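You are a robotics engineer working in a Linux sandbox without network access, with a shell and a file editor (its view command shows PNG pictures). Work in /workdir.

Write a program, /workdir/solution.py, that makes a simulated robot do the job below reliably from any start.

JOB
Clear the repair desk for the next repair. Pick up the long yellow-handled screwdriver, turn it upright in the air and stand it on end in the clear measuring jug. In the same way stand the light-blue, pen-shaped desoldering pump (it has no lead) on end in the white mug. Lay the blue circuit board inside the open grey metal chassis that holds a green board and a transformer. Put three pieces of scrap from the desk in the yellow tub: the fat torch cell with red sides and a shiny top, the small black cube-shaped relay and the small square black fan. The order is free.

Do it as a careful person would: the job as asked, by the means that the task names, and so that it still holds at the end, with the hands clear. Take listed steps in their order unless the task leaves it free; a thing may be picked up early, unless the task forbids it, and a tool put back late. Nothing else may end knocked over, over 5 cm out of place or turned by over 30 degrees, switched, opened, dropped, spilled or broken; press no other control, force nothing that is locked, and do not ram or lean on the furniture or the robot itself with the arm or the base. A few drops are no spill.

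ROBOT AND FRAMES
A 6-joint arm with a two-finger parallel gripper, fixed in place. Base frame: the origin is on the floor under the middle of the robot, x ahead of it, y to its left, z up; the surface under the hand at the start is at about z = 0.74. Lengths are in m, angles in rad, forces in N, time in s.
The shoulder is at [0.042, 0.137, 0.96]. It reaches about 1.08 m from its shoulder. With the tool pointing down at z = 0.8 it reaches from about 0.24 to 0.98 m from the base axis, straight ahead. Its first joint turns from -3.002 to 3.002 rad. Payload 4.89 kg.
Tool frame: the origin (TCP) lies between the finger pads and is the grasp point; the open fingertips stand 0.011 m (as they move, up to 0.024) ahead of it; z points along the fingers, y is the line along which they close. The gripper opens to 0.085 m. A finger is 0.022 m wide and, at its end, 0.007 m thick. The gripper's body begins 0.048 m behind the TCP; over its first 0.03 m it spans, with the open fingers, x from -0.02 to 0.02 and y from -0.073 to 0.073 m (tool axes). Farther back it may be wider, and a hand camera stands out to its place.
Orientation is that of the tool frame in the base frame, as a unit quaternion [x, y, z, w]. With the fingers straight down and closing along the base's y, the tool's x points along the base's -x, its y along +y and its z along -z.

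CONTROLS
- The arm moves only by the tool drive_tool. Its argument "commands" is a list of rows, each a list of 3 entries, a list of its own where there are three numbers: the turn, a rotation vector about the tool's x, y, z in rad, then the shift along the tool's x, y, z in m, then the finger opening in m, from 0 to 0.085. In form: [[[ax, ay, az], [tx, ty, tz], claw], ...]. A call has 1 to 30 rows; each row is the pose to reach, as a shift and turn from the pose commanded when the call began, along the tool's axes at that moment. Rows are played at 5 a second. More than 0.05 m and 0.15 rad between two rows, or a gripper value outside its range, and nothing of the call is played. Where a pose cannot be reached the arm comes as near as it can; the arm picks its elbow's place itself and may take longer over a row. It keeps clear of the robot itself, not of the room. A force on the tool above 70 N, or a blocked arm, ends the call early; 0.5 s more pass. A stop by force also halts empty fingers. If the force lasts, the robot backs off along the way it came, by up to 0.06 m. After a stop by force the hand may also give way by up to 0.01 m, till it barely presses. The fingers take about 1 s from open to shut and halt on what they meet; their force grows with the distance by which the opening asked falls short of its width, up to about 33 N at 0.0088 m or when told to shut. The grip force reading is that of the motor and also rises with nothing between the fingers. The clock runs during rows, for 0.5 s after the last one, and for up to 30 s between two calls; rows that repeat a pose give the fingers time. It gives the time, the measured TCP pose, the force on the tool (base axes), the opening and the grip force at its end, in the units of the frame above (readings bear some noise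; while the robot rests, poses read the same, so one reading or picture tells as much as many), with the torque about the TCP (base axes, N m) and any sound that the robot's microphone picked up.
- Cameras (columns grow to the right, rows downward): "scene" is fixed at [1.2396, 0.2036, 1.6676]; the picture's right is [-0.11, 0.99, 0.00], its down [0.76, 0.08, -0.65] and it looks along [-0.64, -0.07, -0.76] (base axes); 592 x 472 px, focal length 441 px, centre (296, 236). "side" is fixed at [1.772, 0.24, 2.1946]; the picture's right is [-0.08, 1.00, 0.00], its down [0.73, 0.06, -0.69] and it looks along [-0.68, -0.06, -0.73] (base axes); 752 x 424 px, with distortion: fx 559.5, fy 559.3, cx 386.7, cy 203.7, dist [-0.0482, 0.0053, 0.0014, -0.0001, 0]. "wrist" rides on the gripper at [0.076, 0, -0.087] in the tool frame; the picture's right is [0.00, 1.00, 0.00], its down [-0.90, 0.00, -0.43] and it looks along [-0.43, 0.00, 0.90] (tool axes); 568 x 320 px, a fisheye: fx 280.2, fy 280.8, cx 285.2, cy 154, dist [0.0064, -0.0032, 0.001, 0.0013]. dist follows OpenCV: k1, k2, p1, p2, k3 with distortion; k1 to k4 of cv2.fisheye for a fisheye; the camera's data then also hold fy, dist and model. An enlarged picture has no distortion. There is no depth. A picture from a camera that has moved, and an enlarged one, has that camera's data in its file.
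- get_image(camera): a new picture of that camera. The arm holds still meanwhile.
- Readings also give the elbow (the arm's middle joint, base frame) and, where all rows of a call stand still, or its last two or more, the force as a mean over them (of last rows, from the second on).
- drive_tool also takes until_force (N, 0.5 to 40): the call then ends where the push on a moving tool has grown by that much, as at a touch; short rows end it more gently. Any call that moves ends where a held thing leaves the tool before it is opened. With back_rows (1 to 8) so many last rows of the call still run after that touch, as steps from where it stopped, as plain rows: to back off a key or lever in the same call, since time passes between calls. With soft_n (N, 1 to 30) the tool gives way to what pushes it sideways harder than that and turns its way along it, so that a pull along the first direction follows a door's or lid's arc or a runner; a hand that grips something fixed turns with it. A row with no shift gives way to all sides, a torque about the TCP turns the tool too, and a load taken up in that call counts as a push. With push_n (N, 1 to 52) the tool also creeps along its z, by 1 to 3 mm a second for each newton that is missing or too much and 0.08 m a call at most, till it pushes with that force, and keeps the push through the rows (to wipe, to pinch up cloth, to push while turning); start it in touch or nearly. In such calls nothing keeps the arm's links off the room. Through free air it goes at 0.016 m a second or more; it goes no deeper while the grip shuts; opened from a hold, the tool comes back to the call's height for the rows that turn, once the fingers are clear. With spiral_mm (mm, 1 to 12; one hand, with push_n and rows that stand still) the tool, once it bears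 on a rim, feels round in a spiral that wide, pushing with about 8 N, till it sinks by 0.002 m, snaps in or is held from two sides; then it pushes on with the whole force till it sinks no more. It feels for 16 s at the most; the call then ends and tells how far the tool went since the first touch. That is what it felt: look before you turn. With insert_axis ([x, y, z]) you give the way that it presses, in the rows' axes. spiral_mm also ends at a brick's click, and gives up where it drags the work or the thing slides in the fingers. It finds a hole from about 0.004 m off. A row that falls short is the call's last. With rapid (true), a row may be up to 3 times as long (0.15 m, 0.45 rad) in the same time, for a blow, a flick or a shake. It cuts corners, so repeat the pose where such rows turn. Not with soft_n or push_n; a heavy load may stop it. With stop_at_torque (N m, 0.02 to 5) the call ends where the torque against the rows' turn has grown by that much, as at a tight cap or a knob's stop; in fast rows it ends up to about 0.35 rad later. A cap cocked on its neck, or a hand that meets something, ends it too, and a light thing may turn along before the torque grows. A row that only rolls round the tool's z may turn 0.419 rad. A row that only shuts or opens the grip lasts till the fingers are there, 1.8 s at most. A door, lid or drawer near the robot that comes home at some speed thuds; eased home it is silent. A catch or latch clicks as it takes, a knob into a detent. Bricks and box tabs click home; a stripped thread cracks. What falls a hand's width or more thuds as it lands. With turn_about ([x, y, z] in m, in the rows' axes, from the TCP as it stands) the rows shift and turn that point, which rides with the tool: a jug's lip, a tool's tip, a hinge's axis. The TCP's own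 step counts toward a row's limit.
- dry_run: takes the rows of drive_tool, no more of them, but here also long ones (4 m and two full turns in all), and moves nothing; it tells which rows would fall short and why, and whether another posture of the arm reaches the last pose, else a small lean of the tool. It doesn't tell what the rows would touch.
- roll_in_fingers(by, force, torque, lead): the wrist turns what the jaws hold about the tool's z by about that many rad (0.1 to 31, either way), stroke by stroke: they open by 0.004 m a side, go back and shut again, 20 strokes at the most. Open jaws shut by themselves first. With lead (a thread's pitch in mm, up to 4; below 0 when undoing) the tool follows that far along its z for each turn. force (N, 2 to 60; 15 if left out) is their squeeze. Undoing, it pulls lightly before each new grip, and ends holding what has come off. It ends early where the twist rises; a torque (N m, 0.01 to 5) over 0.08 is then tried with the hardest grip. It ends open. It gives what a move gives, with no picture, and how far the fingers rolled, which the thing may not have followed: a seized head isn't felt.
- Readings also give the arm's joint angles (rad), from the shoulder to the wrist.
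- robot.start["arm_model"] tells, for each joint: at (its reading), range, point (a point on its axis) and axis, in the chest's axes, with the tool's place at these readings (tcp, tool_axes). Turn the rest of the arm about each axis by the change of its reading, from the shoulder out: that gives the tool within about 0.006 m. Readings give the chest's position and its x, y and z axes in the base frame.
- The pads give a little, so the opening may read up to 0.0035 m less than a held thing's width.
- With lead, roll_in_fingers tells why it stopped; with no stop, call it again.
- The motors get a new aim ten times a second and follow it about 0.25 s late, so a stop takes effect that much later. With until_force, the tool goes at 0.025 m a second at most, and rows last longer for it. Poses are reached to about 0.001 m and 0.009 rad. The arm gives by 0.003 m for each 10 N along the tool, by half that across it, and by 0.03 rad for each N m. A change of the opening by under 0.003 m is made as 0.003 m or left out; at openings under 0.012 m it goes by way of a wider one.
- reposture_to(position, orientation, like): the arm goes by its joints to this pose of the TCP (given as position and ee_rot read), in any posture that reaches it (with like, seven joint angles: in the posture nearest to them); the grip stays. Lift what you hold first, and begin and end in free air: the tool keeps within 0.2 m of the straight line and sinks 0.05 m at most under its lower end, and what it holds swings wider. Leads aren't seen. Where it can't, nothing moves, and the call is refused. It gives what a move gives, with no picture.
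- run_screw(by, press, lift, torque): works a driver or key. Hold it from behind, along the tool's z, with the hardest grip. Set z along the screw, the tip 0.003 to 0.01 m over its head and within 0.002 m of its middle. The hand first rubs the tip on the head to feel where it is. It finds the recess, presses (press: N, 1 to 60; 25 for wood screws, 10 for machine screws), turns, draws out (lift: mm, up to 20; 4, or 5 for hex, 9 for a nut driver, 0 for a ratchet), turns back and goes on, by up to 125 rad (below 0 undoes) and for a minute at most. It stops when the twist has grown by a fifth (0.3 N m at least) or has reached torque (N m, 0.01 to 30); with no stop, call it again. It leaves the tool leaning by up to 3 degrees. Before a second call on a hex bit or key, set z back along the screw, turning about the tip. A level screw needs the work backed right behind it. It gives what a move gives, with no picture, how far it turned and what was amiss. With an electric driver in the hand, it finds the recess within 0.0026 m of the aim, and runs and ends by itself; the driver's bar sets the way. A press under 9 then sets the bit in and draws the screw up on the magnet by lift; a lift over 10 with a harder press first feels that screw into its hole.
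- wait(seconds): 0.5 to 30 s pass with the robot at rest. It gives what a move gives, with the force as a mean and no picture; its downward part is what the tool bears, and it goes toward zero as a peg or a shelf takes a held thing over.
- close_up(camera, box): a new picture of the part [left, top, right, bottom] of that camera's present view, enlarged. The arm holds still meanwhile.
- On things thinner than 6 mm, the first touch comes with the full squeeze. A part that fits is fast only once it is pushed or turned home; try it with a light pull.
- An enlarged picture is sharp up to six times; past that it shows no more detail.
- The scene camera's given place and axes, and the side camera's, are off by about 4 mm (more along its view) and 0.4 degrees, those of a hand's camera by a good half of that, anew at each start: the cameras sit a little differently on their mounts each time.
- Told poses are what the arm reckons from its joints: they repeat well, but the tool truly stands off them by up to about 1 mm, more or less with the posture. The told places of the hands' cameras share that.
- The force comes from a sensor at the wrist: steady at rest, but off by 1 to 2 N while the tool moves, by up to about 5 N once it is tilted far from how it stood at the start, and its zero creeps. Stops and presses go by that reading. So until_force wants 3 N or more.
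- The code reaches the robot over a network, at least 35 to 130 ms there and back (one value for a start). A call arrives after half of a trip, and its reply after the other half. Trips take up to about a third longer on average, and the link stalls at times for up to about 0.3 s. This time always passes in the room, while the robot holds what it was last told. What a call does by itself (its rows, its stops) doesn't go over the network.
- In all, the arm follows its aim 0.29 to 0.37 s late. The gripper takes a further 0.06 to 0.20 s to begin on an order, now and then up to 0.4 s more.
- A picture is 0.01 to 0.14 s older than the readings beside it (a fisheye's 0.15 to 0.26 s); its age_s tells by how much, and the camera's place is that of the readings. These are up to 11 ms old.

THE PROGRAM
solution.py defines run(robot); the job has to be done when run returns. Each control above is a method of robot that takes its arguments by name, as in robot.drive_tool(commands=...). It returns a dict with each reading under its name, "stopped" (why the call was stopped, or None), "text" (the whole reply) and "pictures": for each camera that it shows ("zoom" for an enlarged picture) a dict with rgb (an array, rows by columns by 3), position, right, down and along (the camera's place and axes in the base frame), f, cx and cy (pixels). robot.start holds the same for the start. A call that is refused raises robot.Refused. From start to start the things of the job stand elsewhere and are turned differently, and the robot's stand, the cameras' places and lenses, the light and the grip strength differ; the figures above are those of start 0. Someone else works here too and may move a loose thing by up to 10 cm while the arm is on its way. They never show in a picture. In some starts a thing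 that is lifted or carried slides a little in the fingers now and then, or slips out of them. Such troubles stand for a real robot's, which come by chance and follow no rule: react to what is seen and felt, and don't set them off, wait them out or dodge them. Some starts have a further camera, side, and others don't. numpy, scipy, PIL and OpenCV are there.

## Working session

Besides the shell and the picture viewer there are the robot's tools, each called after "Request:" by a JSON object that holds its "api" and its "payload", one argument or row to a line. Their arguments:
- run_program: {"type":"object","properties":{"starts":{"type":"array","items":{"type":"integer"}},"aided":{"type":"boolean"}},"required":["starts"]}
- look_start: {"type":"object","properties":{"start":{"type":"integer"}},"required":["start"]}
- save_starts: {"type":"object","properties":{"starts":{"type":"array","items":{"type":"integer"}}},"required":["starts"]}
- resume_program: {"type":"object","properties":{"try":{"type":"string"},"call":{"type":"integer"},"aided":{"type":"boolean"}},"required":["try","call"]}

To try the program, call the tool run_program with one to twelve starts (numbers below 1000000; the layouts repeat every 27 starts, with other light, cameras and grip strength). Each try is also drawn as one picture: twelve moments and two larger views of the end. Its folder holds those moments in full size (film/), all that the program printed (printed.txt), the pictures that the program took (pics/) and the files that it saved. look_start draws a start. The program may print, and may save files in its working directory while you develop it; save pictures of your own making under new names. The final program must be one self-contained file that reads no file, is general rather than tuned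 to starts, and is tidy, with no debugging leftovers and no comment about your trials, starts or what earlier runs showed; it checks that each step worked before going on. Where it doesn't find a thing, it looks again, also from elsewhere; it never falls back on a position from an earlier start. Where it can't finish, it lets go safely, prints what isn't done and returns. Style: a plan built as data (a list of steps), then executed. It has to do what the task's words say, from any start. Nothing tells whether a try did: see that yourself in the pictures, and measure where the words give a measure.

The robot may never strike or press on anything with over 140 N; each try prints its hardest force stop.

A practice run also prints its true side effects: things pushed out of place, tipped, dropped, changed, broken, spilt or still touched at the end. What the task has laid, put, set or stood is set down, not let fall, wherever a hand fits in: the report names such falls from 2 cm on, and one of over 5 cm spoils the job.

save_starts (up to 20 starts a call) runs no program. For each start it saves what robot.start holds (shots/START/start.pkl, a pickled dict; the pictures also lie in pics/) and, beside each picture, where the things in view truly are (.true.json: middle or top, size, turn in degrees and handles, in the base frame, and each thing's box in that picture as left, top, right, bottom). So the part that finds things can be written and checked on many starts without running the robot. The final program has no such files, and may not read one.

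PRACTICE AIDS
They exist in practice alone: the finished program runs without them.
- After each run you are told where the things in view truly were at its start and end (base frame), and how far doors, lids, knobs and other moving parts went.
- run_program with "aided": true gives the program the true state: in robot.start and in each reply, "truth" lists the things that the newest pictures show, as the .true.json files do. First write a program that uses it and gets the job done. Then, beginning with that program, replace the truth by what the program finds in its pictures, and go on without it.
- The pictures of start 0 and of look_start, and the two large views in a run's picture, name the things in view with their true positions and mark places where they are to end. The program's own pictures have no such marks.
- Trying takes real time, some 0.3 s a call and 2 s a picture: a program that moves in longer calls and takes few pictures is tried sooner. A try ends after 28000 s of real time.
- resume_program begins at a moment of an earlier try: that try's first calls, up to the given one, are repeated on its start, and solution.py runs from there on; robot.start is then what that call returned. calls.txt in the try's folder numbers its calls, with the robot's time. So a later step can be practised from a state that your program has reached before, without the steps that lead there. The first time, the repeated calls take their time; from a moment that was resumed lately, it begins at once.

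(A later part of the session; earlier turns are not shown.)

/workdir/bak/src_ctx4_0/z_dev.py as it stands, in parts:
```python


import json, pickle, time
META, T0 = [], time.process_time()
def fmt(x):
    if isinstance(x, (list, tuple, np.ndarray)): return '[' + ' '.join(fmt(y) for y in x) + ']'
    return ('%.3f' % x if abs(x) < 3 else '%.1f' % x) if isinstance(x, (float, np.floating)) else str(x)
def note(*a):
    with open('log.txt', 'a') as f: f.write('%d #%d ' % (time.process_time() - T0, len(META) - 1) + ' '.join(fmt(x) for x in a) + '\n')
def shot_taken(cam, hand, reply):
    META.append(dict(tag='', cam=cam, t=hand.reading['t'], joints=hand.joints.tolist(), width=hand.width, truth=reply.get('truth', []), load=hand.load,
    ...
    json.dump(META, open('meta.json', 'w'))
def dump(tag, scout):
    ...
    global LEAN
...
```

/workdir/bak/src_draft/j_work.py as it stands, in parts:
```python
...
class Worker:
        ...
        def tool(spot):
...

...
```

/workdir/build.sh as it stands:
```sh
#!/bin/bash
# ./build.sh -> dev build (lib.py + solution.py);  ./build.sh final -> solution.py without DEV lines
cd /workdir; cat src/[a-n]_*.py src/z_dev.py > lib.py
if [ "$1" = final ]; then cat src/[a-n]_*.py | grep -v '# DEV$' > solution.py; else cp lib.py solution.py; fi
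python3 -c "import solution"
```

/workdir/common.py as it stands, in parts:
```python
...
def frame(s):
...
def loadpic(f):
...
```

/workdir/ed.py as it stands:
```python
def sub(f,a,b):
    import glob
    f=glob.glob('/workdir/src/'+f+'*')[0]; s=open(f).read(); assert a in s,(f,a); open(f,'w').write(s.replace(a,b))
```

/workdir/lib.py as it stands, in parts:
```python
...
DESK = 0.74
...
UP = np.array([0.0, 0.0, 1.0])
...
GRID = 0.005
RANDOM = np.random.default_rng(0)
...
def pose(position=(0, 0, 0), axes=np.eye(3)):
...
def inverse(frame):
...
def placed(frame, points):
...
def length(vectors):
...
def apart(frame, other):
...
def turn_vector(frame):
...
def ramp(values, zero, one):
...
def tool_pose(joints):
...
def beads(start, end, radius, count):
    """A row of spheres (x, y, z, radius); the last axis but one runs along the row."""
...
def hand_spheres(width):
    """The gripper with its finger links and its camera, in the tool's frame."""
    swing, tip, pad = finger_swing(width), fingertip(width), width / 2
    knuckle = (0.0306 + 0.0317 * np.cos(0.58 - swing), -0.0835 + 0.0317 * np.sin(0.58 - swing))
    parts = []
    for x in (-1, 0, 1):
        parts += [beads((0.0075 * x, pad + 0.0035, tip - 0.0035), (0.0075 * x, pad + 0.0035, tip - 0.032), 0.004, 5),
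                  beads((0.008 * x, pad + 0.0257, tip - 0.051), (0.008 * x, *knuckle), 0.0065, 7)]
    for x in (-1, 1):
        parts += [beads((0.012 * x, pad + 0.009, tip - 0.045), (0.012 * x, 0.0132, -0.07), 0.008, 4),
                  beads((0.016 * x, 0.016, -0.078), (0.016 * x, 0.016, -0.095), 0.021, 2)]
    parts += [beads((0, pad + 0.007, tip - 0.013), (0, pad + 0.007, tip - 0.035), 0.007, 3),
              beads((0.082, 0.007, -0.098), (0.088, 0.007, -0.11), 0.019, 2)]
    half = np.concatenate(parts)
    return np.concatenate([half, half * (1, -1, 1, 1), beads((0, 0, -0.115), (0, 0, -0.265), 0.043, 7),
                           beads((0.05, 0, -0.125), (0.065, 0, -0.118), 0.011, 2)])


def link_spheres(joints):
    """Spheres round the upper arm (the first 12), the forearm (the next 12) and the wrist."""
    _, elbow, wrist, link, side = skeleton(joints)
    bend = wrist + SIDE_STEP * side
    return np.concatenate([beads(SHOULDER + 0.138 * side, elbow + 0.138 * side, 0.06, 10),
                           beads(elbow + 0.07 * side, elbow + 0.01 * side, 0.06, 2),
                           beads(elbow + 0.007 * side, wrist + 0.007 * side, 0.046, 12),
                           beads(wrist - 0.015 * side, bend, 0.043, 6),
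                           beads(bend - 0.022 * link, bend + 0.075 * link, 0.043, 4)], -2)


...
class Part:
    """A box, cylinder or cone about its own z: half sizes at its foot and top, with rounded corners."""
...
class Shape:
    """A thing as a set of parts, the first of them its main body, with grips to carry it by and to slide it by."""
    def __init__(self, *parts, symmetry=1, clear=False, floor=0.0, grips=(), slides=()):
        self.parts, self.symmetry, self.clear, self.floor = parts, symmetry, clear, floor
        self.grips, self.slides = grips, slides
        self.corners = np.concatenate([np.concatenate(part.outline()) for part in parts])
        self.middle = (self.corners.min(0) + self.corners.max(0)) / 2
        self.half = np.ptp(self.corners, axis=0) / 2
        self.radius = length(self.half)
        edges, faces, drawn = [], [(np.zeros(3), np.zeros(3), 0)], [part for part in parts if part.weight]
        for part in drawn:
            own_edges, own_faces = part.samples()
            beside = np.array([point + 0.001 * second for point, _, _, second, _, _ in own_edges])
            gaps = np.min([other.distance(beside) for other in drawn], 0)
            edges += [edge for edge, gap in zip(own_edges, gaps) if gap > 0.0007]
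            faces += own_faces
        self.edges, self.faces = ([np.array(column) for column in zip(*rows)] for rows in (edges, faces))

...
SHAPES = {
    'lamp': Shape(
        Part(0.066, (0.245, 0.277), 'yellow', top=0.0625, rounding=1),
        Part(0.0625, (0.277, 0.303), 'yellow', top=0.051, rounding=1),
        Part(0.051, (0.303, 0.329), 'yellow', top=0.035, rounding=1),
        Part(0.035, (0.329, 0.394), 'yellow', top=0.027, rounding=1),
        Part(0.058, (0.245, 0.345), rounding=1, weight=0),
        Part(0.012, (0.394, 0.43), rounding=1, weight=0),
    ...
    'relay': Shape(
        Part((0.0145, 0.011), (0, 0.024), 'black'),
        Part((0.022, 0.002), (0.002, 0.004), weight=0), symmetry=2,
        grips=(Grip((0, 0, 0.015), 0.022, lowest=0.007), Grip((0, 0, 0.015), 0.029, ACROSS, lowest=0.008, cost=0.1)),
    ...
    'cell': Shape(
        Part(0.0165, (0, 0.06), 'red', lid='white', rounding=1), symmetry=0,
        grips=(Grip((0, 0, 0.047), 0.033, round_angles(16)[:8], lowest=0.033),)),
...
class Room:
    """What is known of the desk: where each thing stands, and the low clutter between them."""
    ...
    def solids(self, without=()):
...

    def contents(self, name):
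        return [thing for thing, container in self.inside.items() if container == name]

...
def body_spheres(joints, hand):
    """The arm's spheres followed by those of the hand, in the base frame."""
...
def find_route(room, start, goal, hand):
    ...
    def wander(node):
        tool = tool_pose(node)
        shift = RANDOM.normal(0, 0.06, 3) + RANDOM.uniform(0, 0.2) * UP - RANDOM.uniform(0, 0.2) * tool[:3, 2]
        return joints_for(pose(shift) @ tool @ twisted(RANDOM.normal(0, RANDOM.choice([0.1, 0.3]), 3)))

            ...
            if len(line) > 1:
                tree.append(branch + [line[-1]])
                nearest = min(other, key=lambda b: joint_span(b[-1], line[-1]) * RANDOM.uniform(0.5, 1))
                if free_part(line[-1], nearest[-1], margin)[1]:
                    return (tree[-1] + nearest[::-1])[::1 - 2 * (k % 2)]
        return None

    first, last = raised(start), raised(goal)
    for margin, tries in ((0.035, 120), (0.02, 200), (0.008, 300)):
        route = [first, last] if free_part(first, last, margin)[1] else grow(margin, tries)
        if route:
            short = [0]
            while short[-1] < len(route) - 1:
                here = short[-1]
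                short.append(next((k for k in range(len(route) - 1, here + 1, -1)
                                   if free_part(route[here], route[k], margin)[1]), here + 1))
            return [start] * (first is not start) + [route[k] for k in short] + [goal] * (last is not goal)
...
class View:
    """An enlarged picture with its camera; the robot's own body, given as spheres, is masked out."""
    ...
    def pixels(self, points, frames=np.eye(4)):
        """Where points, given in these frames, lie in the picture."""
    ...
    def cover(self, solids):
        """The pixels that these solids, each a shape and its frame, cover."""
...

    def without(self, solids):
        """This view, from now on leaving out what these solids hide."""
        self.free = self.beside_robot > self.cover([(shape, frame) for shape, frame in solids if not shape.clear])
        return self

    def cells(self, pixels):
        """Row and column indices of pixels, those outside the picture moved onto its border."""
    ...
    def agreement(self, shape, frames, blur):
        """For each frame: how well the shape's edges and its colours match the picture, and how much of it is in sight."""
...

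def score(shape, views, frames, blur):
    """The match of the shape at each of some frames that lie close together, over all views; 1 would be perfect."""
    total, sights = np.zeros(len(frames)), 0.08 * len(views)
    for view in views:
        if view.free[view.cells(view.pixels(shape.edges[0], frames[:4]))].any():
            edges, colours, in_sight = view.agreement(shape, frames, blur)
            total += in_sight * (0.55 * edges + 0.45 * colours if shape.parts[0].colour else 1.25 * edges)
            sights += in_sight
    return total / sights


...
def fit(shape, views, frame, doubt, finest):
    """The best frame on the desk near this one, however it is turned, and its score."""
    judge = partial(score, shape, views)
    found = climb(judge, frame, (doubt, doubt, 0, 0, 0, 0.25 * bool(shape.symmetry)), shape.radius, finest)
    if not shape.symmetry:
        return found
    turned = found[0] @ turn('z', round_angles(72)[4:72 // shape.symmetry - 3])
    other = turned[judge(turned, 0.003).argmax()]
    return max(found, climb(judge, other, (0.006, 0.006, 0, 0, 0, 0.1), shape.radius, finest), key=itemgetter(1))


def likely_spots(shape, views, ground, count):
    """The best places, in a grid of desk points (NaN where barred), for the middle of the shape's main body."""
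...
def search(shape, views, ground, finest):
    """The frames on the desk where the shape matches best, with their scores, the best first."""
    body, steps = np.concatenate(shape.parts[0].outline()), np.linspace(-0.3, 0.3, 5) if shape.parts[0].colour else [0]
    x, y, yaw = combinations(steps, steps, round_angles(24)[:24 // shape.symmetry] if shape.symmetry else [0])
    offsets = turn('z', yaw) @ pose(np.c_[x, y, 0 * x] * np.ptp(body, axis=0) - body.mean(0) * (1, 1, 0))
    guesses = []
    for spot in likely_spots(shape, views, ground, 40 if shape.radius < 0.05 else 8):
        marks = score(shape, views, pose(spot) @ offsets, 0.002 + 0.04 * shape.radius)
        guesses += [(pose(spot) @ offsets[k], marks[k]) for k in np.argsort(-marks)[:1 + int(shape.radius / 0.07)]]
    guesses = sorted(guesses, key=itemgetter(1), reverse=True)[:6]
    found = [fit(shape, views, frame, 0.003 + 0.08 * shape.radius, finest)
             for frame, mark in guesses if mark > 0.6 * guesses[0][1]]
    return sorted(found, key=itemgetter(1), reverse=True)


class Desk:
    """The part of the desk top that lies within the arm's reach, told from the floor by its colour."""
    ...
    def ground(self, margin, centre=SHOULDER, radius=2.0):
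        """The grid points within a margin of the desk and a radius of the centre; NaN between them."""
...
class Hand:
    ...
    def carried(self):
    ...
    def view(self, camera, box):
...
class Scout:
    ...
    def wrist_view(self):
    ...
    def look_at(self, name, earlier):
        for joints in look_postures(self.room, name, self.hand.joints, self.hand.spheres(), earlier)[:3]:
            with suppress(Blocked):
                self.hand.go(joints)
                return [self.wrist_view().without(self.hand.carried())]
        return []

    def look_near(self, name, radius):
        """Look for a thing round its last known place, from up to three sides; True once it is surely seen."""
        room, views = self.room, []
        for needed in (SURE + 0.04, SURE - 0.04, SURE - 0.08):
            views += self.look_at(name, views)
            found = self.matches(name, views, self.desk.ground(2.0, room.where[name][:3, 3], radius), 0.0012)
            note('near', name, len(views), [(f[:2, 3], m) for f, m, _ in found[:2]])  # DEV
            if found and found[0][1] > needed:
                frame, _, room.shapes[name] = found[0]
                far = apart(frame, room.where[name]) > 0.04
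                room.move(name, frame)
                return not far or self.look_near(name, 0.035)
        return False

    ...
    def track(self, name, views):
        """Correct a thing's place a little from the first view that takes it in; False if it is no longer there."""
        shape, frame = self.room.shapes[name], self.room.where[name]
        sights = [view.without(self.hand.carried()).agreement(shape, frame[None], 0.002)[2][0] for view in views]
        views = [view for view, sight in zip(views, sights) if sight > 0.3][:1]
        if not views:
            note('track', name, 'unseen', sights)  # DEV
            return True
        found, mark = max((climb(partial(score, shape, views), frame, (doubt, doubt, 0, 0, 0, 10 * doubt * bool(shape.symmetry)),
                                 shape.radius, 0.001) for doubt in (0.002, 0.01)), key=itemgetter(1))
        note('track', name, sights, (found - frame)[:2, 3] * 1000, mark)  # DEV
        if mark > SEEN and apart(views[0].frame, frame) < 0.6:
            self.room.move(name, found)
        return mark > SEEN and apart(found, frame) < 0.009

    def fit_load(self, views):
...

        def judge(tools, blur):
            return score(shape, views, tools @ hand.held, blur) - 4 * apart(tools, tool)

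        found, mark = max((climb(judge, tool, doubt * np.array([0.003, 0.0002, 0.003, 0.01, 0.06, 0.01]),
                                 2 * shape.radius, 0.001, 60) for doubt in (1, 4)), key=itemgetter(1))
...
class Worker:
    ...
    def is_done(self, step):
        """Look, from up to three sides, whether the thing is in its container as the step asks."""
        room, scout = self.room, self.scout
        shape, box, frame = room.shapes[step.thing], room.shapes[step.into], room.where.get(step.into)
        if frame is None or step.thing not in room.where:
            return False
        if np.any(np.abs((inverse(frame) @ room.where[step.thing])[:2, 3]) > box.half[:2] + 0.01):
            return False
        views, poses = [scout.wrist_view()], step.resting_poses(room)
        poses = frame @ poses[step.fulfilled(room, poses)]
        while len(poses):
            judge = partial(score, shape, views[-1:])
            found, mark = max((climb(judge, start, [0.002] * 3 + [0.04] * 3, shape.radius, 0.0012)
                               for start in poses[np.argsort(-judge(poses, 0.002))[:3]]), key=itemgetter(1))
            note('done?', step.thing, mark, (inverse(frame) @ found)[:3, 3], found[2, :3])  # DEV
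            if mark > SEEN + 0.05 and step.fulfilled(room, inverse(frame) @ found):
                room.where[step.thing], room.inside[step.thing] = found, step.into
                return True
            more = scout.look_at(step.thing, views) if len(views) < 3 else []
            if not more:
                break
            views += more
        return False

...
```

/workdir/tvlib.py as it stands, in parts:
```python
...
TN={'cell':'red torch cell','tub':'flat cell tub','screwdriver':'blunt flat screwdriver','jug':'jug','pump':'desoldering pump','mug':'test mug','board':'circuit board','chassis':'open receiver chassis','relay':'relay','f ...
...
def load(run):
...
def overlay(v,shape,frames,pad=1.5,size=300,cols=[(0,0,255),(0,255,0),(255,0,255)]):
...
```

View /workdir/v/a.png

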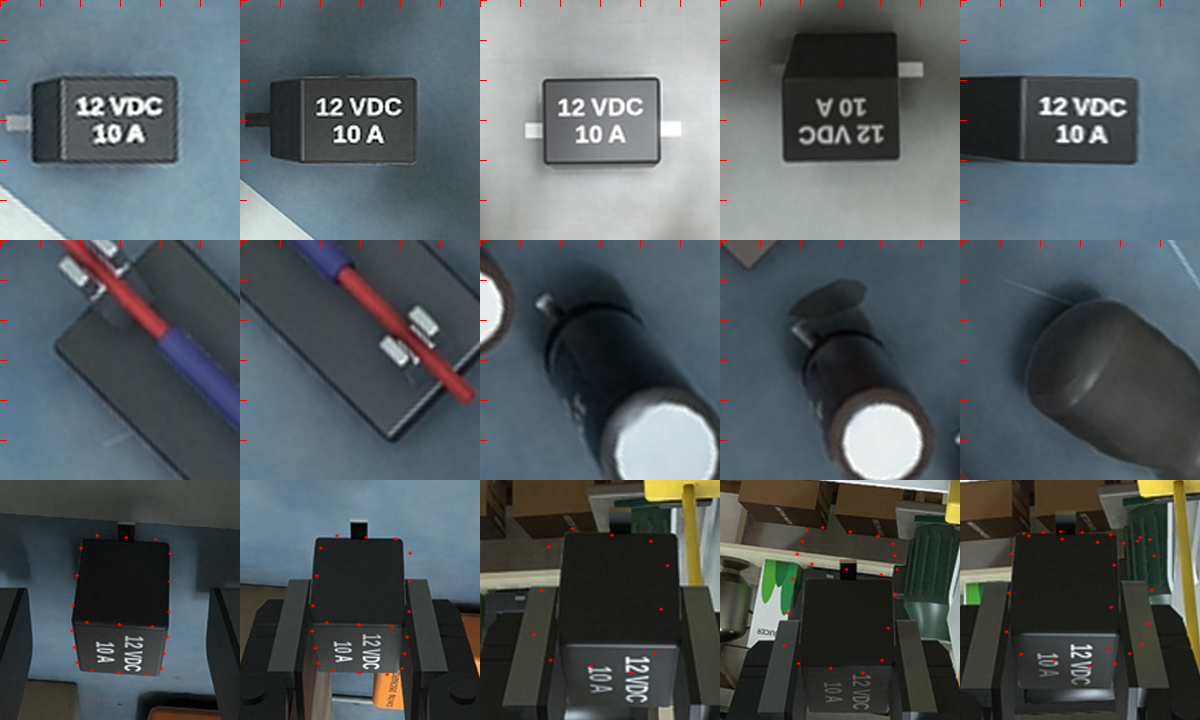

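```bash
cd /workdir && cat > inhand.py <<'E'
from tvlib import *
for run in sorted(sum([glob.glob('runs/'+a+'*') for a in sys.argv[1:]],[])):
    meta=json.load(open(run+'/meta.json')); print(run)
    for k,m in enumerate(meta[:-1]):
        n=m['load'] or meta[k+1]['load']
        if not n or m['cam']!='wrist': continue
        T=tool_pose(np.array(m['joints'])); F=np.array(m['where'][n]); est=placed(F,SHAPES[n].middle)
        ts=[t for t in m['truth'] if t['name']==TN[n] and 'centre' in t and length(np.array(t['centre'])-est)<.08]
        if not ts: continue
        t=ts[0]; c=placed(inverse(T),t['centre'])*1e3; e=placed(inverse(T),est)*1e3
        print(k,n[:5],'H' if m['load'] else '-','true',c.round().astype(int),'err',(e-c).round().astype(int),'tilt',t['tilt'],round(np.degrees(np.arccos(min(1,F[2,2])))),end=' | ' if meta[k+1]['load'] else '\n')
E
python3 inhand.py 012 | sed 's/  */ /g; s/\[ /[/g; s/true //g; s/tilt //g'
```

```text
runs/012_start0
20 board - [0 2 16] err [0 -2 -1] 0 0 | 21 board H [0 0 17] err [-2 0 0] 0 0 | 22 board H [1 0 21] err [-4 0 -4] 3 3 | 23 board H [1 -1 22] err [-2 0 -2] 1 3
30 fan - [0 -1 21] err [-1 0 0] 0 0 | 31 fan H [-1 0 21] err [0 0 0] 0 0 | 32 fan H [-2 -1 22] err [0 0 -1] 8 9 | 33 fan H [-1 -1 21] err [-1 0 1] 5 9
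39 cell - [-1 0 25] err [1 0 1] 0 0 | 40 cell H [-1 0 26] err [1 0 1] 0 0
46 cell - [-1 -1 25] err [2 1 1] 0 0 | 47 cell H [0 -1 26] err [1 1 1] 0 0 | 48 cell H [-1 0 26] err [-2 0 4] 2 2 | 49 cell H [-1 0 26] err [-1 0 4] 1 2
55 relay - [0 0 20] err [0 1 0] 0 0 | 56 relay H [0 0 19] err [0 1 0] 0 0 | 57 relay H [1 -1 20] err [0 0 0] 4 4 | 58 relay H [0 1 20] err [1 0 0] 4 4
64 screw - [68 1 60] err [1 0 0] 0 0 | 65 screw H [68 0 59] err [-1 0 0] 0 0 | 67 screw H [69 1 60] err [-1 -1 -1] 90 90 | 69 screw H [69 0 61] err [-2 -1 -1] 90 90
75 pump - [-32 1 55] err [1 0 0] 0 0 | 76 pump H [-32 1 55] err [-1 1 0] 0 0 | 84 pump - [29 0 57] err [-2 0 -1] 16 0 | 85 pump H [30 0 56] err [-1 0 0] 16 0 | 87 pump H [28 0 57] err [0 1 1] 92 90 | 89 pump H [28 0 58] err [-1 0 1] 90 90
runs/012_start1
24 board - [1 -1 26] err [-1 1 -2] 0 0 | 25 board H [0 0 27] err [-1 0 -1] 0 0 | 26 board H [-1 1 27] err [0 0 -1] 5 6 | 27 board H [-1 1 28] err [2 -2 -2] 5 6
33 fan - [1 -2 18] err [0 1 0] 0 0 | 34 fan H [0 0 19] err [0 0 0] 0 0 | 35 fan H [1 1 17] err [0 0 0] 2 2 | 36 fan H [0 0 18] err [0 -1 0] 2 2
42 cell - [-1 1 26] err [0 -1 1] 0 0 | 43 cell H [-1 0 27] err [1 0 0] 0 0 | 44 cell H [-1 0 28] err [-4 0 7] 4 1 | 45 cell H [-1 0 26] err [-4 -1 8] 4 1
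51 relay - [0 0 24] err [0 1 0] 0 0 | 52 relay H [0 -2 24] err [0 2 -1] 0 0 | 53 relay H [-2 0 24] err [0 2 1] 5 11 | 54 relay H [-1 0 24] err [-1 3 -1] 9 11 | 55 relay H [-2 0 23] err [0 4 0] 13 12
62 screw - [53 -1 81] err [2 1 1] 0 0 | 63 screw H [54 -2 81] err [2 1 1] 0 0 | 65 screw H [55 0 82] err [1 0 0] 90 90 | 67 screw H [54 0 80] err [2 -2 1] 89 90
74 pump - [28 -2 53] err [1 0 1] 0 0 | 75 pump H [28 -2 54] err [0 -2 0] 0 0 | 77 pump H [30 -1 54] err [0 -1 0] 90 90 | 79 pump H [29 -1 53] err [-1 -1 2] 89 90
runs/012_start25
21 board - [1 -3 17] err [-2 2 -1] 0 0 | 22 board H [2 2 17] err [-1 -2 -1] 0 0 | 23 board H [0 2 16] err [0 1 -2] 5 4 | 24 board H [2 1 18] err [-1 1 -3] 5 4
30 fan - [-1 0 21] err [1 1 0] 0 0 | 31 fan H [0 -2 22] err [0 2 -1] 0 0 | 32 fan H [1 0 21] err [0 0 0] 3 3 | 33 fan H [0 -2 22] err [0 1 0] 29 28 | 34 fan H [0 -2 22] err [0 1 0] 29 28 | 35 fan H [2 0 22] err [0 1 -1] 7 7 | 36 fan H [0 -1 23] err [0 2 -1] 24 24 | 37 fan H [0 -1 23] err [0 2 -1] 24 24 | 38 fan H [0 -1 22] err [0 1 -1] 8 8 | 39 fan H [0 -1 22] err [0 1 0] 45 44
44 fan - [1 -1 22] err [1 1 -1] 0 0 | 45 fan H [1 -1 22] err [0 0 0] 0 0 | 46 fan H [2 -1 23] err [-1 0 0] 3 3 | 47 fan H [2 0 22] err [-1 0 0] 3 3
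54 cell - [2 1 28] err [1 -1 1] 0 0 | 55 cell H [3 0 27] err [1 0 1] 0 0 | 56 cell H [4 0 28] err [1 1 0] 7 7 | 57 cell H [3 1 26] err [-2 1 4] 5 4 | 58 cell H [3 1 26] err [-3 2 4] 5 4
112 relay - [2 1 23] err [0 -1 0] 0 0 | 113 relay H [1 1 23] err [0 0 1] 3 0 | 114 relay H [3 0 22] err [2 -3 4] 20 14 | 115 relay H [3 0 22] err [15 -1 -1] 26 31 | 116 relay H [2 0 23] err [7 1 -1] 19 24 | 117 relay H [3 0 21] err [11 4 -3] 25 34 | 118 relay H [2 0 22] err [5 6 -1] 20 20
129 relay - [3 1 23] err [-2 -1 1] 0 0 | 130 relay H [3 0 21] err [-1 -1 0] 0 0 | 131 relay H [3 0 21] err [-2 -1 1] 22 22 | 132 relay H [5 0 21] err [9 -2 -3] 31 16 | 133 relay H [3 0 21] err [5 -1 1] 29 12 | 134 relay H [3 0 22] err [6 -2 1] 27 12
140 screw - [80 -1 27] err [-2 0 -1] 0 0 | 141 screw H [81 0 26] err [-3 -1 -1] 0 0 | 143 screw H [81 0 27] err [-3 0 -1] 90 90 | 145 screw H [81 0 26] err [-3 -1 0] 90 90
152 pump - [28 -1 58] err [-2 1 -1] 0 0 | 153 pump H [27 -1 58] err [-2 0 -1] 0 0 | 155 pump H [27 0 57] err [-1 0 -1] 90 90 | 157 pump H [28 -1 58] err [0 1 1] 91 90
runs/012_start6
20 board - [-1 -1 28] err [-1 1 -1] 0 0 | 21 board H [0 2 29] err [-1 -2 -1] 0 0 | 22 board H [-2 2 30] err [-2 0 0] 24 17 | 23 board H [-1 3 29] err [-3 -1 1] 18 17
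46 fan - [1 -1 23] err [1 1 -1] 0 0 | 47 fan H [1 0 24] err [1 0 -1] 0 0 | 48 fan H [1 -1 23] err [0 0 -1] 14 14 | 49 fan H [0 1 23] err [1 0 -1] 14 14
55 cell - [-1 0 26] err [1 1 1] 0 0 | 56 cell H [0 0 27] err [1 1 1] 0 0
61 cell - [-1 0 25] err [0 0 1] 0 0 | 62 cell H [0 -1 26] err [-1 0 1] 0 0 | 63 cell H [1 0 25] err [0 0 1] 3 3 | 64 cell H [0 -1 26] err [0 1 1] 3 3
71 relay - [1 -1 21] err [0 1 0] 0 0 | 72 relay H [0 -1 21] err [1 1 0] 0 0 | 73 relay H [0 2 23] err [-2 0 2] 5 2 | 74 relay H [0 0 23] err [-2 1 3] 5 2
81 screw - [61 -1 76] err [0 1 -1] 0 0 | 82 screw H [61 -1 75] err [0 0 0] 0 0 | 84 screw H [61 -1 75] err [0 1 0] 90 90 | 86 screw H [62 -1 75] err [0 0 0] 90 90
93 pump - [29 -1 57] err [-2 0 -1] 0 0 | 94 pump H [28 0 57] err [-1 0 0] 0 0 | 96 pump H [26 -1 60] err [2 0 -3] 94 90 | 98 pump H [26 0 60] err [-1 0 -3] 90 90
```

```bash
cd /workdir && cat >> tvlib.py <<'E'
def one(run,k):
    run=run if run.startswith('runs') else 'runs/'+run
    m=json.load(open(run+'/meta.json')); f=sorted(glob.glob(run+'/pics/*zoom.png'))[k]
    v=View(common.loadpic(f),body_spheres(np.array(m[k]['joints']),hand_spheres(min(m[k]['width'],.085))))
    if m[k]['cam']=='wrist':
        sh=re.search(r'wrist shift \[(.*?)\]',open(run+'/log.txt').read()).group(1)
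        v.frame=v.frame@pose(np.array(sh.split(),float)/1000)
    else: v.frame=np.load(run+'/clutter.npz')['shift']@v.frame
    return v,m
E
cat > show.py <<'E'
# show.py size cols run:k:name[:pad[:next]] ...
from tvlib import *
size,cols=int(sys.argv[1]),int(sys.argv[2]); ims=[]
for a in sys.argv[3:]:
    a=a.split(':'); r=a[0].split('_'); v,m=one(r[0]+'_start'+r[1],int(a[1])); k=int(a[1])
    if len(a)>2: im=overlay(v,SHAPES[a[2]],[np.array(m[j]['where'][a[2]]) for j in (k,min(k+1,len(m)-1))],float(a[3]) if len(a)>3 else 1.6,size)
    else: im=cv2.resize(v.rgb[...,::-1],(size,size),interpolation=cv2.INTER_AREA)
    im=(255*(im/255)**.8).astype(np.uint8); cv2.putText(im,':'.join(a[:2]),(3,14),0,.45,(0,255,255),1); ims.append(im)
ims+=[0*ims[0]]*(-len(ims)%cols)
cv2.imwrite('v/a.png',np.vstack([np.hstack(ims[i:i+cols]) for i in range(0,len(ims),cols)]))
E
python3 show.py 320 4 012_1:42:cell 012_1:43:cell 012_6:31:fan 012_6:35:fan 012_6:37:fan:3 012_6:67 012_0:90:pump 012_6:75:tub:1.1
```

```text
(no output)
```

View /workdir/v/a.png

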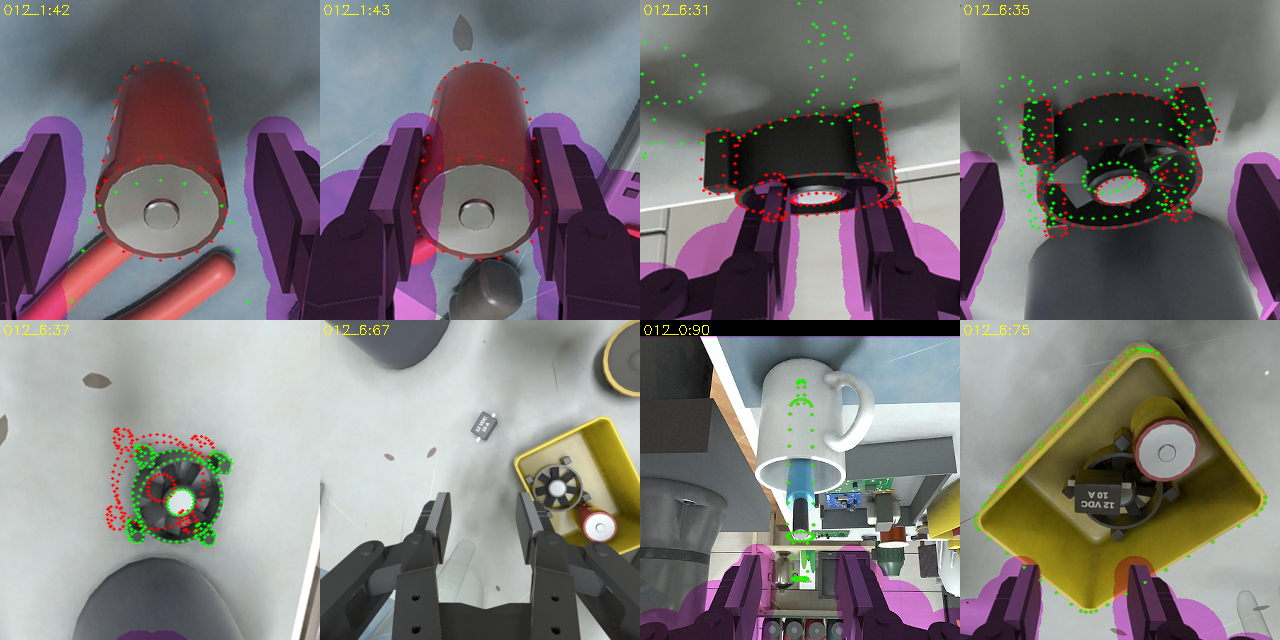

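```bash
cd /workdir && python3 - <<'E'
from ed import sub
sub('c_', "'black', 'white']", "'black', 'white', 'print']")
sub('g_', """        grey = ramp(chroma, 0.12, 0.07)
""", """        grey = ramp(chroma, 0.12, 0.07)
        strokes = cv2.morphologyEx(np.sqrt(value), cv2.MORPH_TOPHAT, np.ones((7, 7)))
""")
sub('g_', "ramp(saturation, 0.25, 0.15)]", """ramp(saturation, 0.25, 0.15),
                grey * ramp(cv2.dilate(strokes, np.ones((3, 3))), 0.03, 0.13)]""")
sub('h_', "np.linspace(-0.3, 0.3, 5) if", "np.linspace(-0.45, 0.45, 7) if")
E
./build.sh; cat > t6.py <<'E'
from tvlib import *
import lib
def relay(w,e,lid='black'):
    s=Shape(Part((0.0145, 0.011), (0, 0.024), 'black',lid=lid),*([Part((.009,.0055),(.0239,.024),lid='print',weight=w)] if w else []),symmetry=2)
    if not e: s.edges=Shape(s.parts[0]).edges
    return s
S={'old':relay(0,0),'w3':relay(3,0),'w3e':relay(3,1),'w5':relay(5,0),'w3slate':relay(3,0,'slate')}
true=[('012_start0',k) for k in (52,53,55)]+[('012_start1',k) for k in (48,49,51)]+[('012_start6',k) for k in (67,68,69,71)]+[('012_start25',k) for k in (109,110,112,121,126)]
false=[('012_start25',k) for k in (61,62,80,81,83,84,86,90,91)]
R={n:[] for n in S}
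for run,k in true+false:
    v,m=one(run,k); F=np.array(m[k+(run,k).__eq__(0)+((run,k) in true)]['where']['relay']) if not m[k+1]['load'] else np.array(m[k]['where']['relay'])
    x,y=np.meshgrid(*[np.arange(-.12,.12,GRID)]*2,indexing='ij'); G=np.stack([x+F[0,3],y+F[1,3],0*x+DESK],-1)
    for n,s in S.items():
        f=search(s,[v],G,.0012)
        R[n].append(f[0][1]*(1 if (run,k) in false or apart(f[0][0],F)<.006 else -1) if f else 0)
for n in S: print(n,(np.array(R[n][:len(true)])*100).astype(int),(np.array(R[n][len(true):])*100).astype(int))
for run in sorted(glob.glob('runs/012*')):
    W=[one(run,k)[0] for k in range(16)]; meta=json.load(open(run+'/meta.json')); room=Room(); room.where={k:np.array(v) for k,v in meta[16]['where'].items()}
    desk=Desk(W); [v.without(room.solids(('relay',))) for v in W]
    print(run,{n:[int(100*x[1]) for x in search(s,W,desk.ground(.04),.002)[:3]] for n,s in S.items()})
E
OMP_NUM_THREADS=1 python3 t6.py
```

```text
Traceback (most recent call last):
  File "/workdir/t6.py", line 12, in <module>
    v,m=one(run,k); F=np.array(m[k+(run,k).__eq__(0)+((run,k) in true)]['where']['relay']) if not m[k+1]['load'] else np.array(m[k]['where']['relay'])
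                                 ~^~~~~~~~~~~~~~~~~~
TypeError: unsupported operand type(s) for +: 'int' and 'NotImplementedType'
```

```bash
cd /workdir && sed -i 's/+(run,k).__eq__(0)//' t6.py && OMP_NUM_THREADS=1 python3 t6.py
```

```text
old [ 65  67  64  56  62  64 -45  65 -57 -73  62  75  71  66  62] [42 46 52 51 48 45 57 49 45]
w3 [ 70  65  56  66  71  68 -34  71 -65 -63  70  72  67  70  63] [36 31 40 37 34 40 47 35 42]
w3e [ 56 -38 -43  57  45  44 -25  57 -52 -46  53  57  54  54  49] [28 28 36 32 32 39 36 29 37]
w5 [ 73  66  55  69  75  71 -33  73 -66 -59  72  73  65  71  63] [34 27 37 34 30 40 46 37 43]
w3slate [ 79  68  57  73  76  72 -36  77  64 -63  75  75  69  73  65] [38 33 43 40 35 41 48 38 43]
runs/012_start0 {'old': [53, 32, 31], 'w3': [61], 'w3e': [53], 'w5': [64], 'w3slate': [66]}
runs/012_start1 {'old': [56, 36, 34], 'w3': [60], 'w3e': [55], 'w5': [61], 'w3slate': [63, 33]}
runs/012_start25 {'old': [52, 35, 34], 'w3': [57, 32, 30], 'w3e': [50, 28, 26], 'w5': [59, 32, 30], 'w3slate': [61, 35, 32]}
runs/012_start6 {'old': [51, 32, 29], 'w3': [58, 30], 'w3e': [52], 'w5': [60, 31], 'w3slate': [62, 32]}
```

```bash
cd /workdir && cat > t7.py <<'E'
exec(open('t6.py').read().split("true=")[0])
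s=S['w3slate']; ims=[]
for run,k in (('012_start6',67),('012_start6',69),('012_start6',71),('012_start25',86)):
    v,m=one(run,k); F=np.array(m[k]['where']['relay'])
    x,y=np.meshgrid(*[np.arange(-.12,.12,GRID)]*2,indexing='ij'); G=np.stack([x+F[0,3],y+F[1,3],0*x+DESK],-1)
    f=search(s,[v],G,.0012)[0]; g=fit(s,[v],F,.002,.0012)
    print(f[0][:2,3].round(3),f[1],np.ravel(v.agreement(s,f[0][None],.0012)).round(2),g[0][:2,3].round(3),np.ravel(v.agreement(s,g[0][None],.0012)).round(2), v.rgb[v.cells(v.pixels([[.012,.009,.024],[.03,.03,0]],g[0]))].tolist())
    ims.append(np.vstack([overlay(v,s,[f[0]],2,250),overlay(v,s,[F,g[0]],2,250)]))
cv2.imwrite('v/a.png',np.hstack(ims))
E
OMP_NUM_THREADS=1 python3 t7.py
```

```text
[ 0.903 -0.436] 0.3647793053012122 [0.31 0.55 0.53] [ 0.801 -0.324] [0.86 0.59 1.  ] [[119, 124, 128], [168, 173, 171]]
[ 0.685 -0.298] 0.6458372059453042 [0.9  0.75 0.28] [ 0.802 -0.324] [0.8  0.57 1.  ] [[37, 37, 34], [115, 119, 114]]
[ 0.711 -0.279] 0.6284512054218578 [0.92 0.54 0.41] [ 0.8   -0.324] [0.45 0.45 1.  ] [[23, 24, 24], [134, 142, 139]]
[0.57  0.468] 0.49329638434918915 [0.52 0.59 0.67] [0.458 0.443] [0.4  0.27 1.  ] [[63, 64, 65], [91, 108, 121]]
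```

View /workdir/v/a.png

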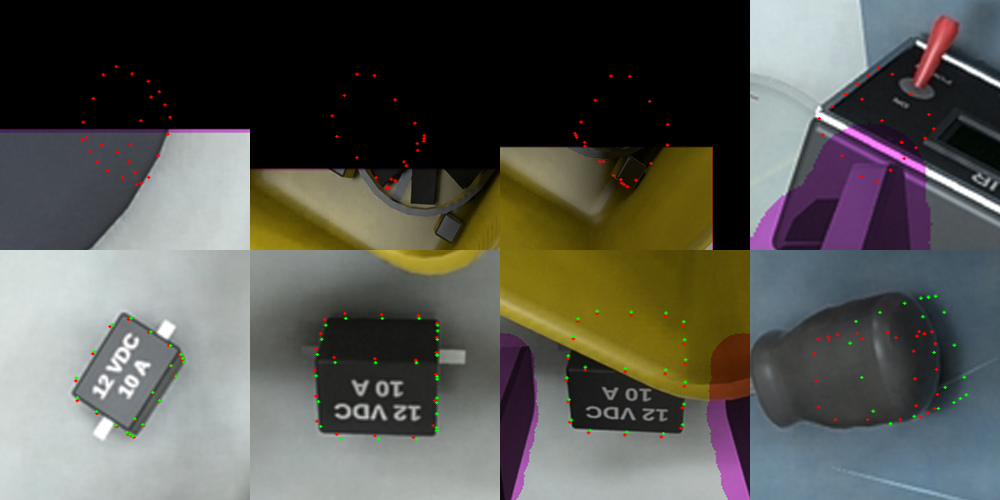

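```bash
cd /workdir && python3 - <<'E'
from ed import sub
sub('b_', """              beads((0.082, 0.007, -0.098), (0.088, 0.007, -0.11), 0.019, 2)]""",
"""              beads((0.08, 0.008, -0.092), (0.085, 0.008, -0.1), 0.019, 2),
              beads((-0.045, 0.008, -0.088), (-0.045, 0.008, -0.105), 0.016, 2)]""")
sub('b_', "beads((0.05, 0, -0.125), (0.065, 0, -0.118), 0.011, 2)", "beads((0.05, 0, -0.11), (0.062, 0, -0.104), 0.009, 2)")
sub('b_', "beads(wrist - 0.015 * side, bend, 0.043, 6),", "beads(wrist - 0.015 * side, wrist, 0.06, 1), beads(wrist + 0.015 * side, bend, 0.045, 5),")
sub('d_', "Part(0.058, (0.245, 0.345), rounding=1, weight=0)", "Part(0.066, (0.245, 0.345), rounding=1, weight=0)")
sub('d_', """        Part((0.0145, 0.011), (0, 0.024), 'black'),
""", """        Part((0.0145, 0.011), (0, 0.024), 'black', lid='slate'),
        Part((0.009, 0.0055), (0.023, 0.024), lid='print', weight=3),
""")
sub('d_', "Part(0.0165, (0, 0.06), 'red', lid='white', rounding=1), symmetry=0,", "Part(0.0165, (0, 0.0585), 'red', lid='white', rounding=1),\n        Part(0.0045, (0.0585, 0.0615), rounding=1), symmetry=0,")
sub('c_', "if gap > 0.0007]", "if gap > 0.0007 and part.lid != 'print']")
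sub('h_', """def score(shape, views, frames, blur):
    \"\"\"The match of the shape at each of some frames that lie close together, over all views; 1 would be perfect.\"\"\"
    total, sights = np.zeros(len(frames)), 0.08 * len(views)""", """def score(shape, views, frames, blur, least_sight=0.3):
    \"\"\"The match of the shape at each of some frames that lie close together, over all views; 1 would be perfect.\"\"\"
    total, sights = np.zeros(len(frames)), 0.0""")
sub('h_', "    return total / sights", "    return total / (np.maximum(sights, least_sight) + 0.08 * len(views))")
sub('h_', "judge = partial(score, shape, views)", "judge = partial(score, shape, views, least_sight=0.9)")
sub('h_', "0.002 + 0.04 * shape.radius)", "0.002 + 0.04 * shape.radius, 0.9)")
sub('h_', "    for spot in likely_spots(shape, views, ground, 40 if shape.radius < 0.05 else 8):", "    for spot in (np.nanmean(ground, (0, 1)), *likely_spots(shape, views, ground, 40 if shape.radius < 0.05 else 8)):")
sub('e_', """    def contents(self, name):""", """    def in_front(self, name, eye):
        \"\"\"The solids that stand between the eye and a thing.\"\"\"
        rays = np.linspace(placed(self.where[name], self.shapes[name].corners), eye, 40).reshape(-1, 3)
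        return [(shape, frame) for shape, frame in self.solids((name, *self.contents(name)))
                if np.all(np.abs(placed(inverse(frame), rays) - shape.middle) < shape.half, 1).any()]

    def contents(self, name):""")
sub('g_', """    def without(self, solids):
        \"\"\"This view, from now on leaving out what these solids hide.\"\"\"
        self.free = self.beside_robot > self.cover([(shape, frame) for shape, frame in solids if not shape.clear])
""", """    def without(self, solids, openings=()):
        \"\"\"This view, from now on leaving out what these solids hide, other than through their openings.\"\"\"
        hidden = self.cover([(shape, frame) for shape, frame in solids if not shape.clear]) > self.cover(openings)
        self.free = self.beside_robot > hidden
""")
sub('j_', """                return [self.wrist_view().without(self.hand.carried())]
        return []
""", """                return [self.wrist_view()]
        return []

    def unhidden(self, name, views):
        return [view.without(self.hand.carried() + self.room.in_front(name, view.eye)) for view in views]
""")
sub('j_', "            views += self.look_at(name, views)\n", "            views += self.unhidden(name, self.look_at(name, views))\n")
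sub('j_', "sights = [view.without(self.hand.carried()).agreement(shape, frame[None], 0.002)[2][0] for view in views]", "sights = [view.agreement(shape, frame[None], 0.002)[2][0] for view in self.unhidden(name, views)]")
sub('j_', """        def judge(tools, blur):
            return score(shape, views, tools @ hand.held, blur) - 4 * apart(tools, tool)
""", """        def judge(tools, blur):
            unlikely = 10 * apart(tools, tool) + 0.3 * length(turn_vector(inverse(tool) @ tools))
            return score(shape, views, tools @ hand.held, blur) - unlikely
""")
sub('k_', """            judge = partial(score, shape, views[-1:])
""", """            if box.parts[0].wall:
                views[-1].without([(box, frame)], [(box.rim, frame)])
            judge = partial(score, shape, views[-1:], least_sight=0.5)
""")
E
grep -n "def rim" -A6 src/c_solid.py; cat tp.py
```

```text
from tvlib import *
import lib,types
lib.note=lambda *a:None
for s in (range(int(sys.argv[1][3]),27,2) if sys.argv[1][:3]=='all' else map(int,sys.argv[1].split(','))):
    room=Room(); room.where=tframes([list(common.truth(k).values()) for k in range(s%27,40,27)],s)
    st=common.start(s); J=joints_for(at(*st['position'][:2],1.2)@turn('y',np.pi))
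    W=Worker.__new__(Worker); W.room=room; W.tried=[]; W.hand=types.SimpleNamespace(joints=J)
    out=[]
    def go(j,h):
        r=find_route(room,W.hand.joints,j,h)
        if r is None: return ' NOROUTE'
        W.hand.joints=j; return ''
    for step in PLAN:
        if step.thing not in room.where or step.into not in room.where: continue
        t=time.time(); L=look_postures(room,step.thing,W.hand.joints,hand_spheres(.06),[]); x=go(L[0],hand_spheres(.06)) if len(L) else ' NOLOOK'
        g,c=W.choose_grasp(step)
        way=best_slide(room,types.SimpleNamespace(bears=lambda p:(np.abs(placed(inverse(deskpose(s)),p)[:,0]-.59)<.41).all()),step.thing,c-.7) if c>2 else None
        if way: room.move(step.thing,way[1]@room.where[step.thing]); x+=' SLIDE(%.1f %.1f)'%(c,way[0].cost); g,c=W.choose_grasp(step)
        if g is None: out.append('**'+step.thing+' no grasp'); del room.where[step.thing]; continue
        T=room.where[step.thing]@g.tool; x+=go(joints_for(T@at(0,0,-BACK_OFF)),hand_spheres(g.opening))
        sh=SHAPES[step.thing]; gap=room.clearance(joints_for(T@at(0,0,-np.linspace(0,BACK_OFF,5))),hand_spheres(g.opening),(step.thing,),True).min()
        del room.where[step.thing]; p=step.placing(room,inverse(g.tool),g.width,joints_for(T))
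        if p is None: out.append('**'+step.thing+' no place'); continue
        x+=go(joints_for(room.where[step.into]@p.over@g.tool),with_load(hand_spheres(g.width),sh,inverse(g.tool)))
        out.append('%s %.1f t%.0f'%(step.thing[:2],g.cost,np.degrees(np.arccos(-T[2,2]*.99999)))+(' GAP%.0f'%(gap*1e3) if gap<.010 else '')+' %.1f'%p.cost+(' f%.0f'%(1e3*(placed(p.down,sh.middle)[2]-.004-sh.middle[2]-p.further)) if p.leant is None else '')+x+(' %.0fs'%(time.time()-t))*(time.time()-t>12))
        room.where[step.thing]=room.where[step.into]@(p.leant if p.leant is not None else at(*p.down[:2,3],.004 if p.down[2,3]<.02 or step.thing=='fan' else .024)@turn('z',np.arctan2(p.down[1,0],p.down[0,0])))
    print(s,'; '.join(out),flush=True)Traceback (most recent call last):
  File "<stdin>", line 13, in <module>
  File "/workdir/ed.py", line 3, in sub
    f=glob.glob('/workdir/src/'+f+'*')[0]; s=open(f).read(); assert a in s,(f,a); open(f,'w').write(s.replace(a,b))
                                                                    ^^^^^^
AssertionError: ('/workdir/src/c_solid.py', 'if gap > 0.0007]')
```

```bash
cd /workdir && cat > ed.py <<'E'
import glob
def sub(*args):
    a,b=args[-2:]
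    hits=[f for f in sorted(glob.glob('/workdir/src/[a-nz]_*.py')) if a in open(f).read()]
    if len(hits)!=1 or open(hits[0]).read().count(a)!=1: print('!!! FAILED',hits,a[:70]); return
    s=open(hits[0]).read(); open(hits[0],'w').write(s.replace(a,b))
E
python3 - <<'E'
from ed import sub
sub("if gap > 0.0007]", "if gap > 0.0007 and part.lid != 'print']")
sub("""def score(shape, views, frames, blur):
    \"\"\"The match of the shape at each of some frames that lie close together, over all views; 1 would be perfect.\"\"\"
    total, sights = np.zeros(len(frames)), 0.08 * len(views)""", """def score(shape, views, frames, blur, least_sight=0.3):
    \"\"\"The match of the shape at each of some frames that lie close together, over all views; 1 would be perfect.\"\"\"
    total, sights = np.zeros(len(frames)), 0.0""")
sub("    return total / sights", "    return total / (np.maximum(sights, least_sight) + 0.08 * len(views))")
sub("    judge = partial(score, shape, views)\n", "    judge = partial(score, shape, views, least_sight=0.9)\n")
sub("0.002 + 0.04 * shape.radius)", "0.002 + 0.04 * shape.radius, 0.9)")
sub("    for spot in likely_spots(shape, views, ground, 40 if shape.radius < 0.05 else 8):", "    for spot in (np.nanmean(ground, (0, 1)), *likely_spots(shape, views, ground, 40 if shape.radius < 0.05 else 8)):")
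sub("""    def contents(self, name):""", """    def in_front(self, name, eye):
        \"\"\"The solids that stand between the eye and a thing.\"\"\"
        rays = np.linspace(placed(self.where[name], self.shapes[name].corners), eye, 40).reshape(-1, 3)
        return [(shape, frame) for shape, frame in self.solids((name, *self.contents(name)))
                if np.all(np.abs(placed(inverse(frame), rays) - shape.middle) < shape.half, 1).any()]

    def contents(self, name):""")
sub("""    def without(self, solids):
        \"\"\"This view, from now on leaving out what these solids hide.\"\"\"
        self.free = self.beside_robot > self.cover([(shape, frame) for shape, frame in solids if not shape.clear])
""", """    def without(self, solids, openings=()):
        \"\"\"This view, from now on leaving out what these solids hide, other than through their openings.\"\"\"
        hidden = self.cover([(shape, frame) for shape, frame in solids if not shape.clear]) > self.cover(openings)
        self.free = self.beside_robot > hidden
""")
sub("""                return [self.wrist_view().without(self.hand.carried())]
        return []
""", """                return [self.wrist_view()]
        return []

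    def unhidden(self, name, views):
        return [view.without(self.hand.carried() + self.room.in_front(name, view.eye)) for view in views]
""")
sub("            views += self.look_at(name, views)\n", "            views += self.unhidden(name, self.look_at(name, views))\n")
sub("sights = [view.without(self.hand.carried()).agreement(shape, frame[None], 0.002)[2][0] for view in views]", "sights = [view.agreement(shape, frame[None], 0.002)[2][0] for view in self.unhidden(name, views)]")
sub("""        def judge(tools, blur):
            return score(shape, views, tools @ hand.held, blur) - 4 * apart(tools, tool)
""", """        def judge(tools, blur):
            unlikely = 10 * apart(tools, tool) + 0.3 * length(turn_vector(inverse(tool) @ tools))
            return score(shape, views, tools @ hand.held, blur) - unlikely
""")
sub("""            judge = partial(score, shape, views[-1:])
""", """            if box.parts[0].wall:
                views[-1].without([(box, frame)], [(box.rim, frame)])
            judge = partial(score, shape, views[-1:], least_sight=0.5)
""")
sub("(0.008, 300)):", "(0.008, 400), (0.003, 600)):")
sub("""        shift = RANDOM.normal(0, 0.06, 3) + RANDOM.uniform(0, 0.2) * UP - RANDOM.uniform(0, 0.2) * tool[:3, 2]
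""", """        shift = RANDOM.normal(0, 0.06, 3) + 0.2 * RANDOM.random(2) ** 2 @ (UP, -tool[:3, 2])
""")
E
./build.sh; sed -i 's/g,c=W.choose_grasp(step)$/g=W.choose_grasp(step); c=g.cost if g else np.inf/; s/; g,c=W.choose_grasp(step)/; g=W.choose_grasp(step)/' tp.py; export OMP_NUM_THREADS=1; (python3 tp.py 1,10,14,25,7 > o1.txt &  python3 tp.py 6,15,20,21,0 > o2.txt; wait); cat o1.txt o2.txt
```

```text
1 bo 1.7 t43 0.9 f3 13s; fa 0.2 t7 1.2 f20; ce 0.0 t0 1.5 f9; re 0.5 t29 1.7 f23; sc 0.0 t46 0.1; pu 0.0 t40 0.2
10 bo 0.9 t50 0.9 f8; fa 0.4 t4 1.5 f24; ce 0.0 t7 1.2 f6; re 1.2 t29 GAP7 1.6 f21; sc 0.0 t46 0.1; pu 0.3 t17 0.2
14 bo 0.5 t29 0.8 f-1; fa 0.1 t21 1.4 f19; ce 0.0 t0 1.7 f10; re 0.4 t29 1.8 f20; sc 0.3 t11 0.9 SLIDE(inf 0.0); pu 0.8 t6 0.2
25 bo 0.0 t0 0.6 f-6; **fan no place; ce 0.2 t29 1.3 f15; **relay no place; sc 0.0 t52 0.1; pu 0.0 t46 0.1
7 bo 1.5 t57 1.6 f8 17s; fa 0.2 t29 1.2 f18; ce 0.0 t0 1.1 f2; re 0.8 t29 1.4 f18; sc 0.1 t52 0.2; pu 0.0 t40 0.2
6 bo 0.9 t43 1.5 f0; **fan no grasp; ce 0.0 t0 0.6 f-13; re 0.6 t8 1.7 f24; sc 0.0 t46 0.1; pu 0.0 t46 0.2
15 bo 0.0 t0 0.9 f-4; fa 0.2 t29 1.2 f19 SLIDE(inf 0.4); ce 0.0 t0 1.2 f3; re 0.0 t7 1.4 f16; sc 0.0 t40 0.2; pu 0.0 t40 0.2
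20 bo 1.1 t36 0.9 f-3; fa 0.0 t0 1.4 f22; ce 0.0 t0 1.0 f4; re 0.1 t21 1.6 f16; sc 0.0 t34 0.1; pu 0.6 t0 0.2
21 bo 0.8 t43 1.0 f2; fa 1.8 t22 1.5 f20 SLIDE(3.5 0.4); ce 0.0 t0 0.9 f1; re 0.0 t0 1.7 f16; sc 0.0 t46 0.2
0 bo 0.4 t21 0.9 f-4; fa 0.7 t50 1.3 f17; ce 0.0 t0 1.2 f3; re 0.0 t0 1.6 f16; sc 0.0 t46 0.1; pu 0.0 t40 0.2
```

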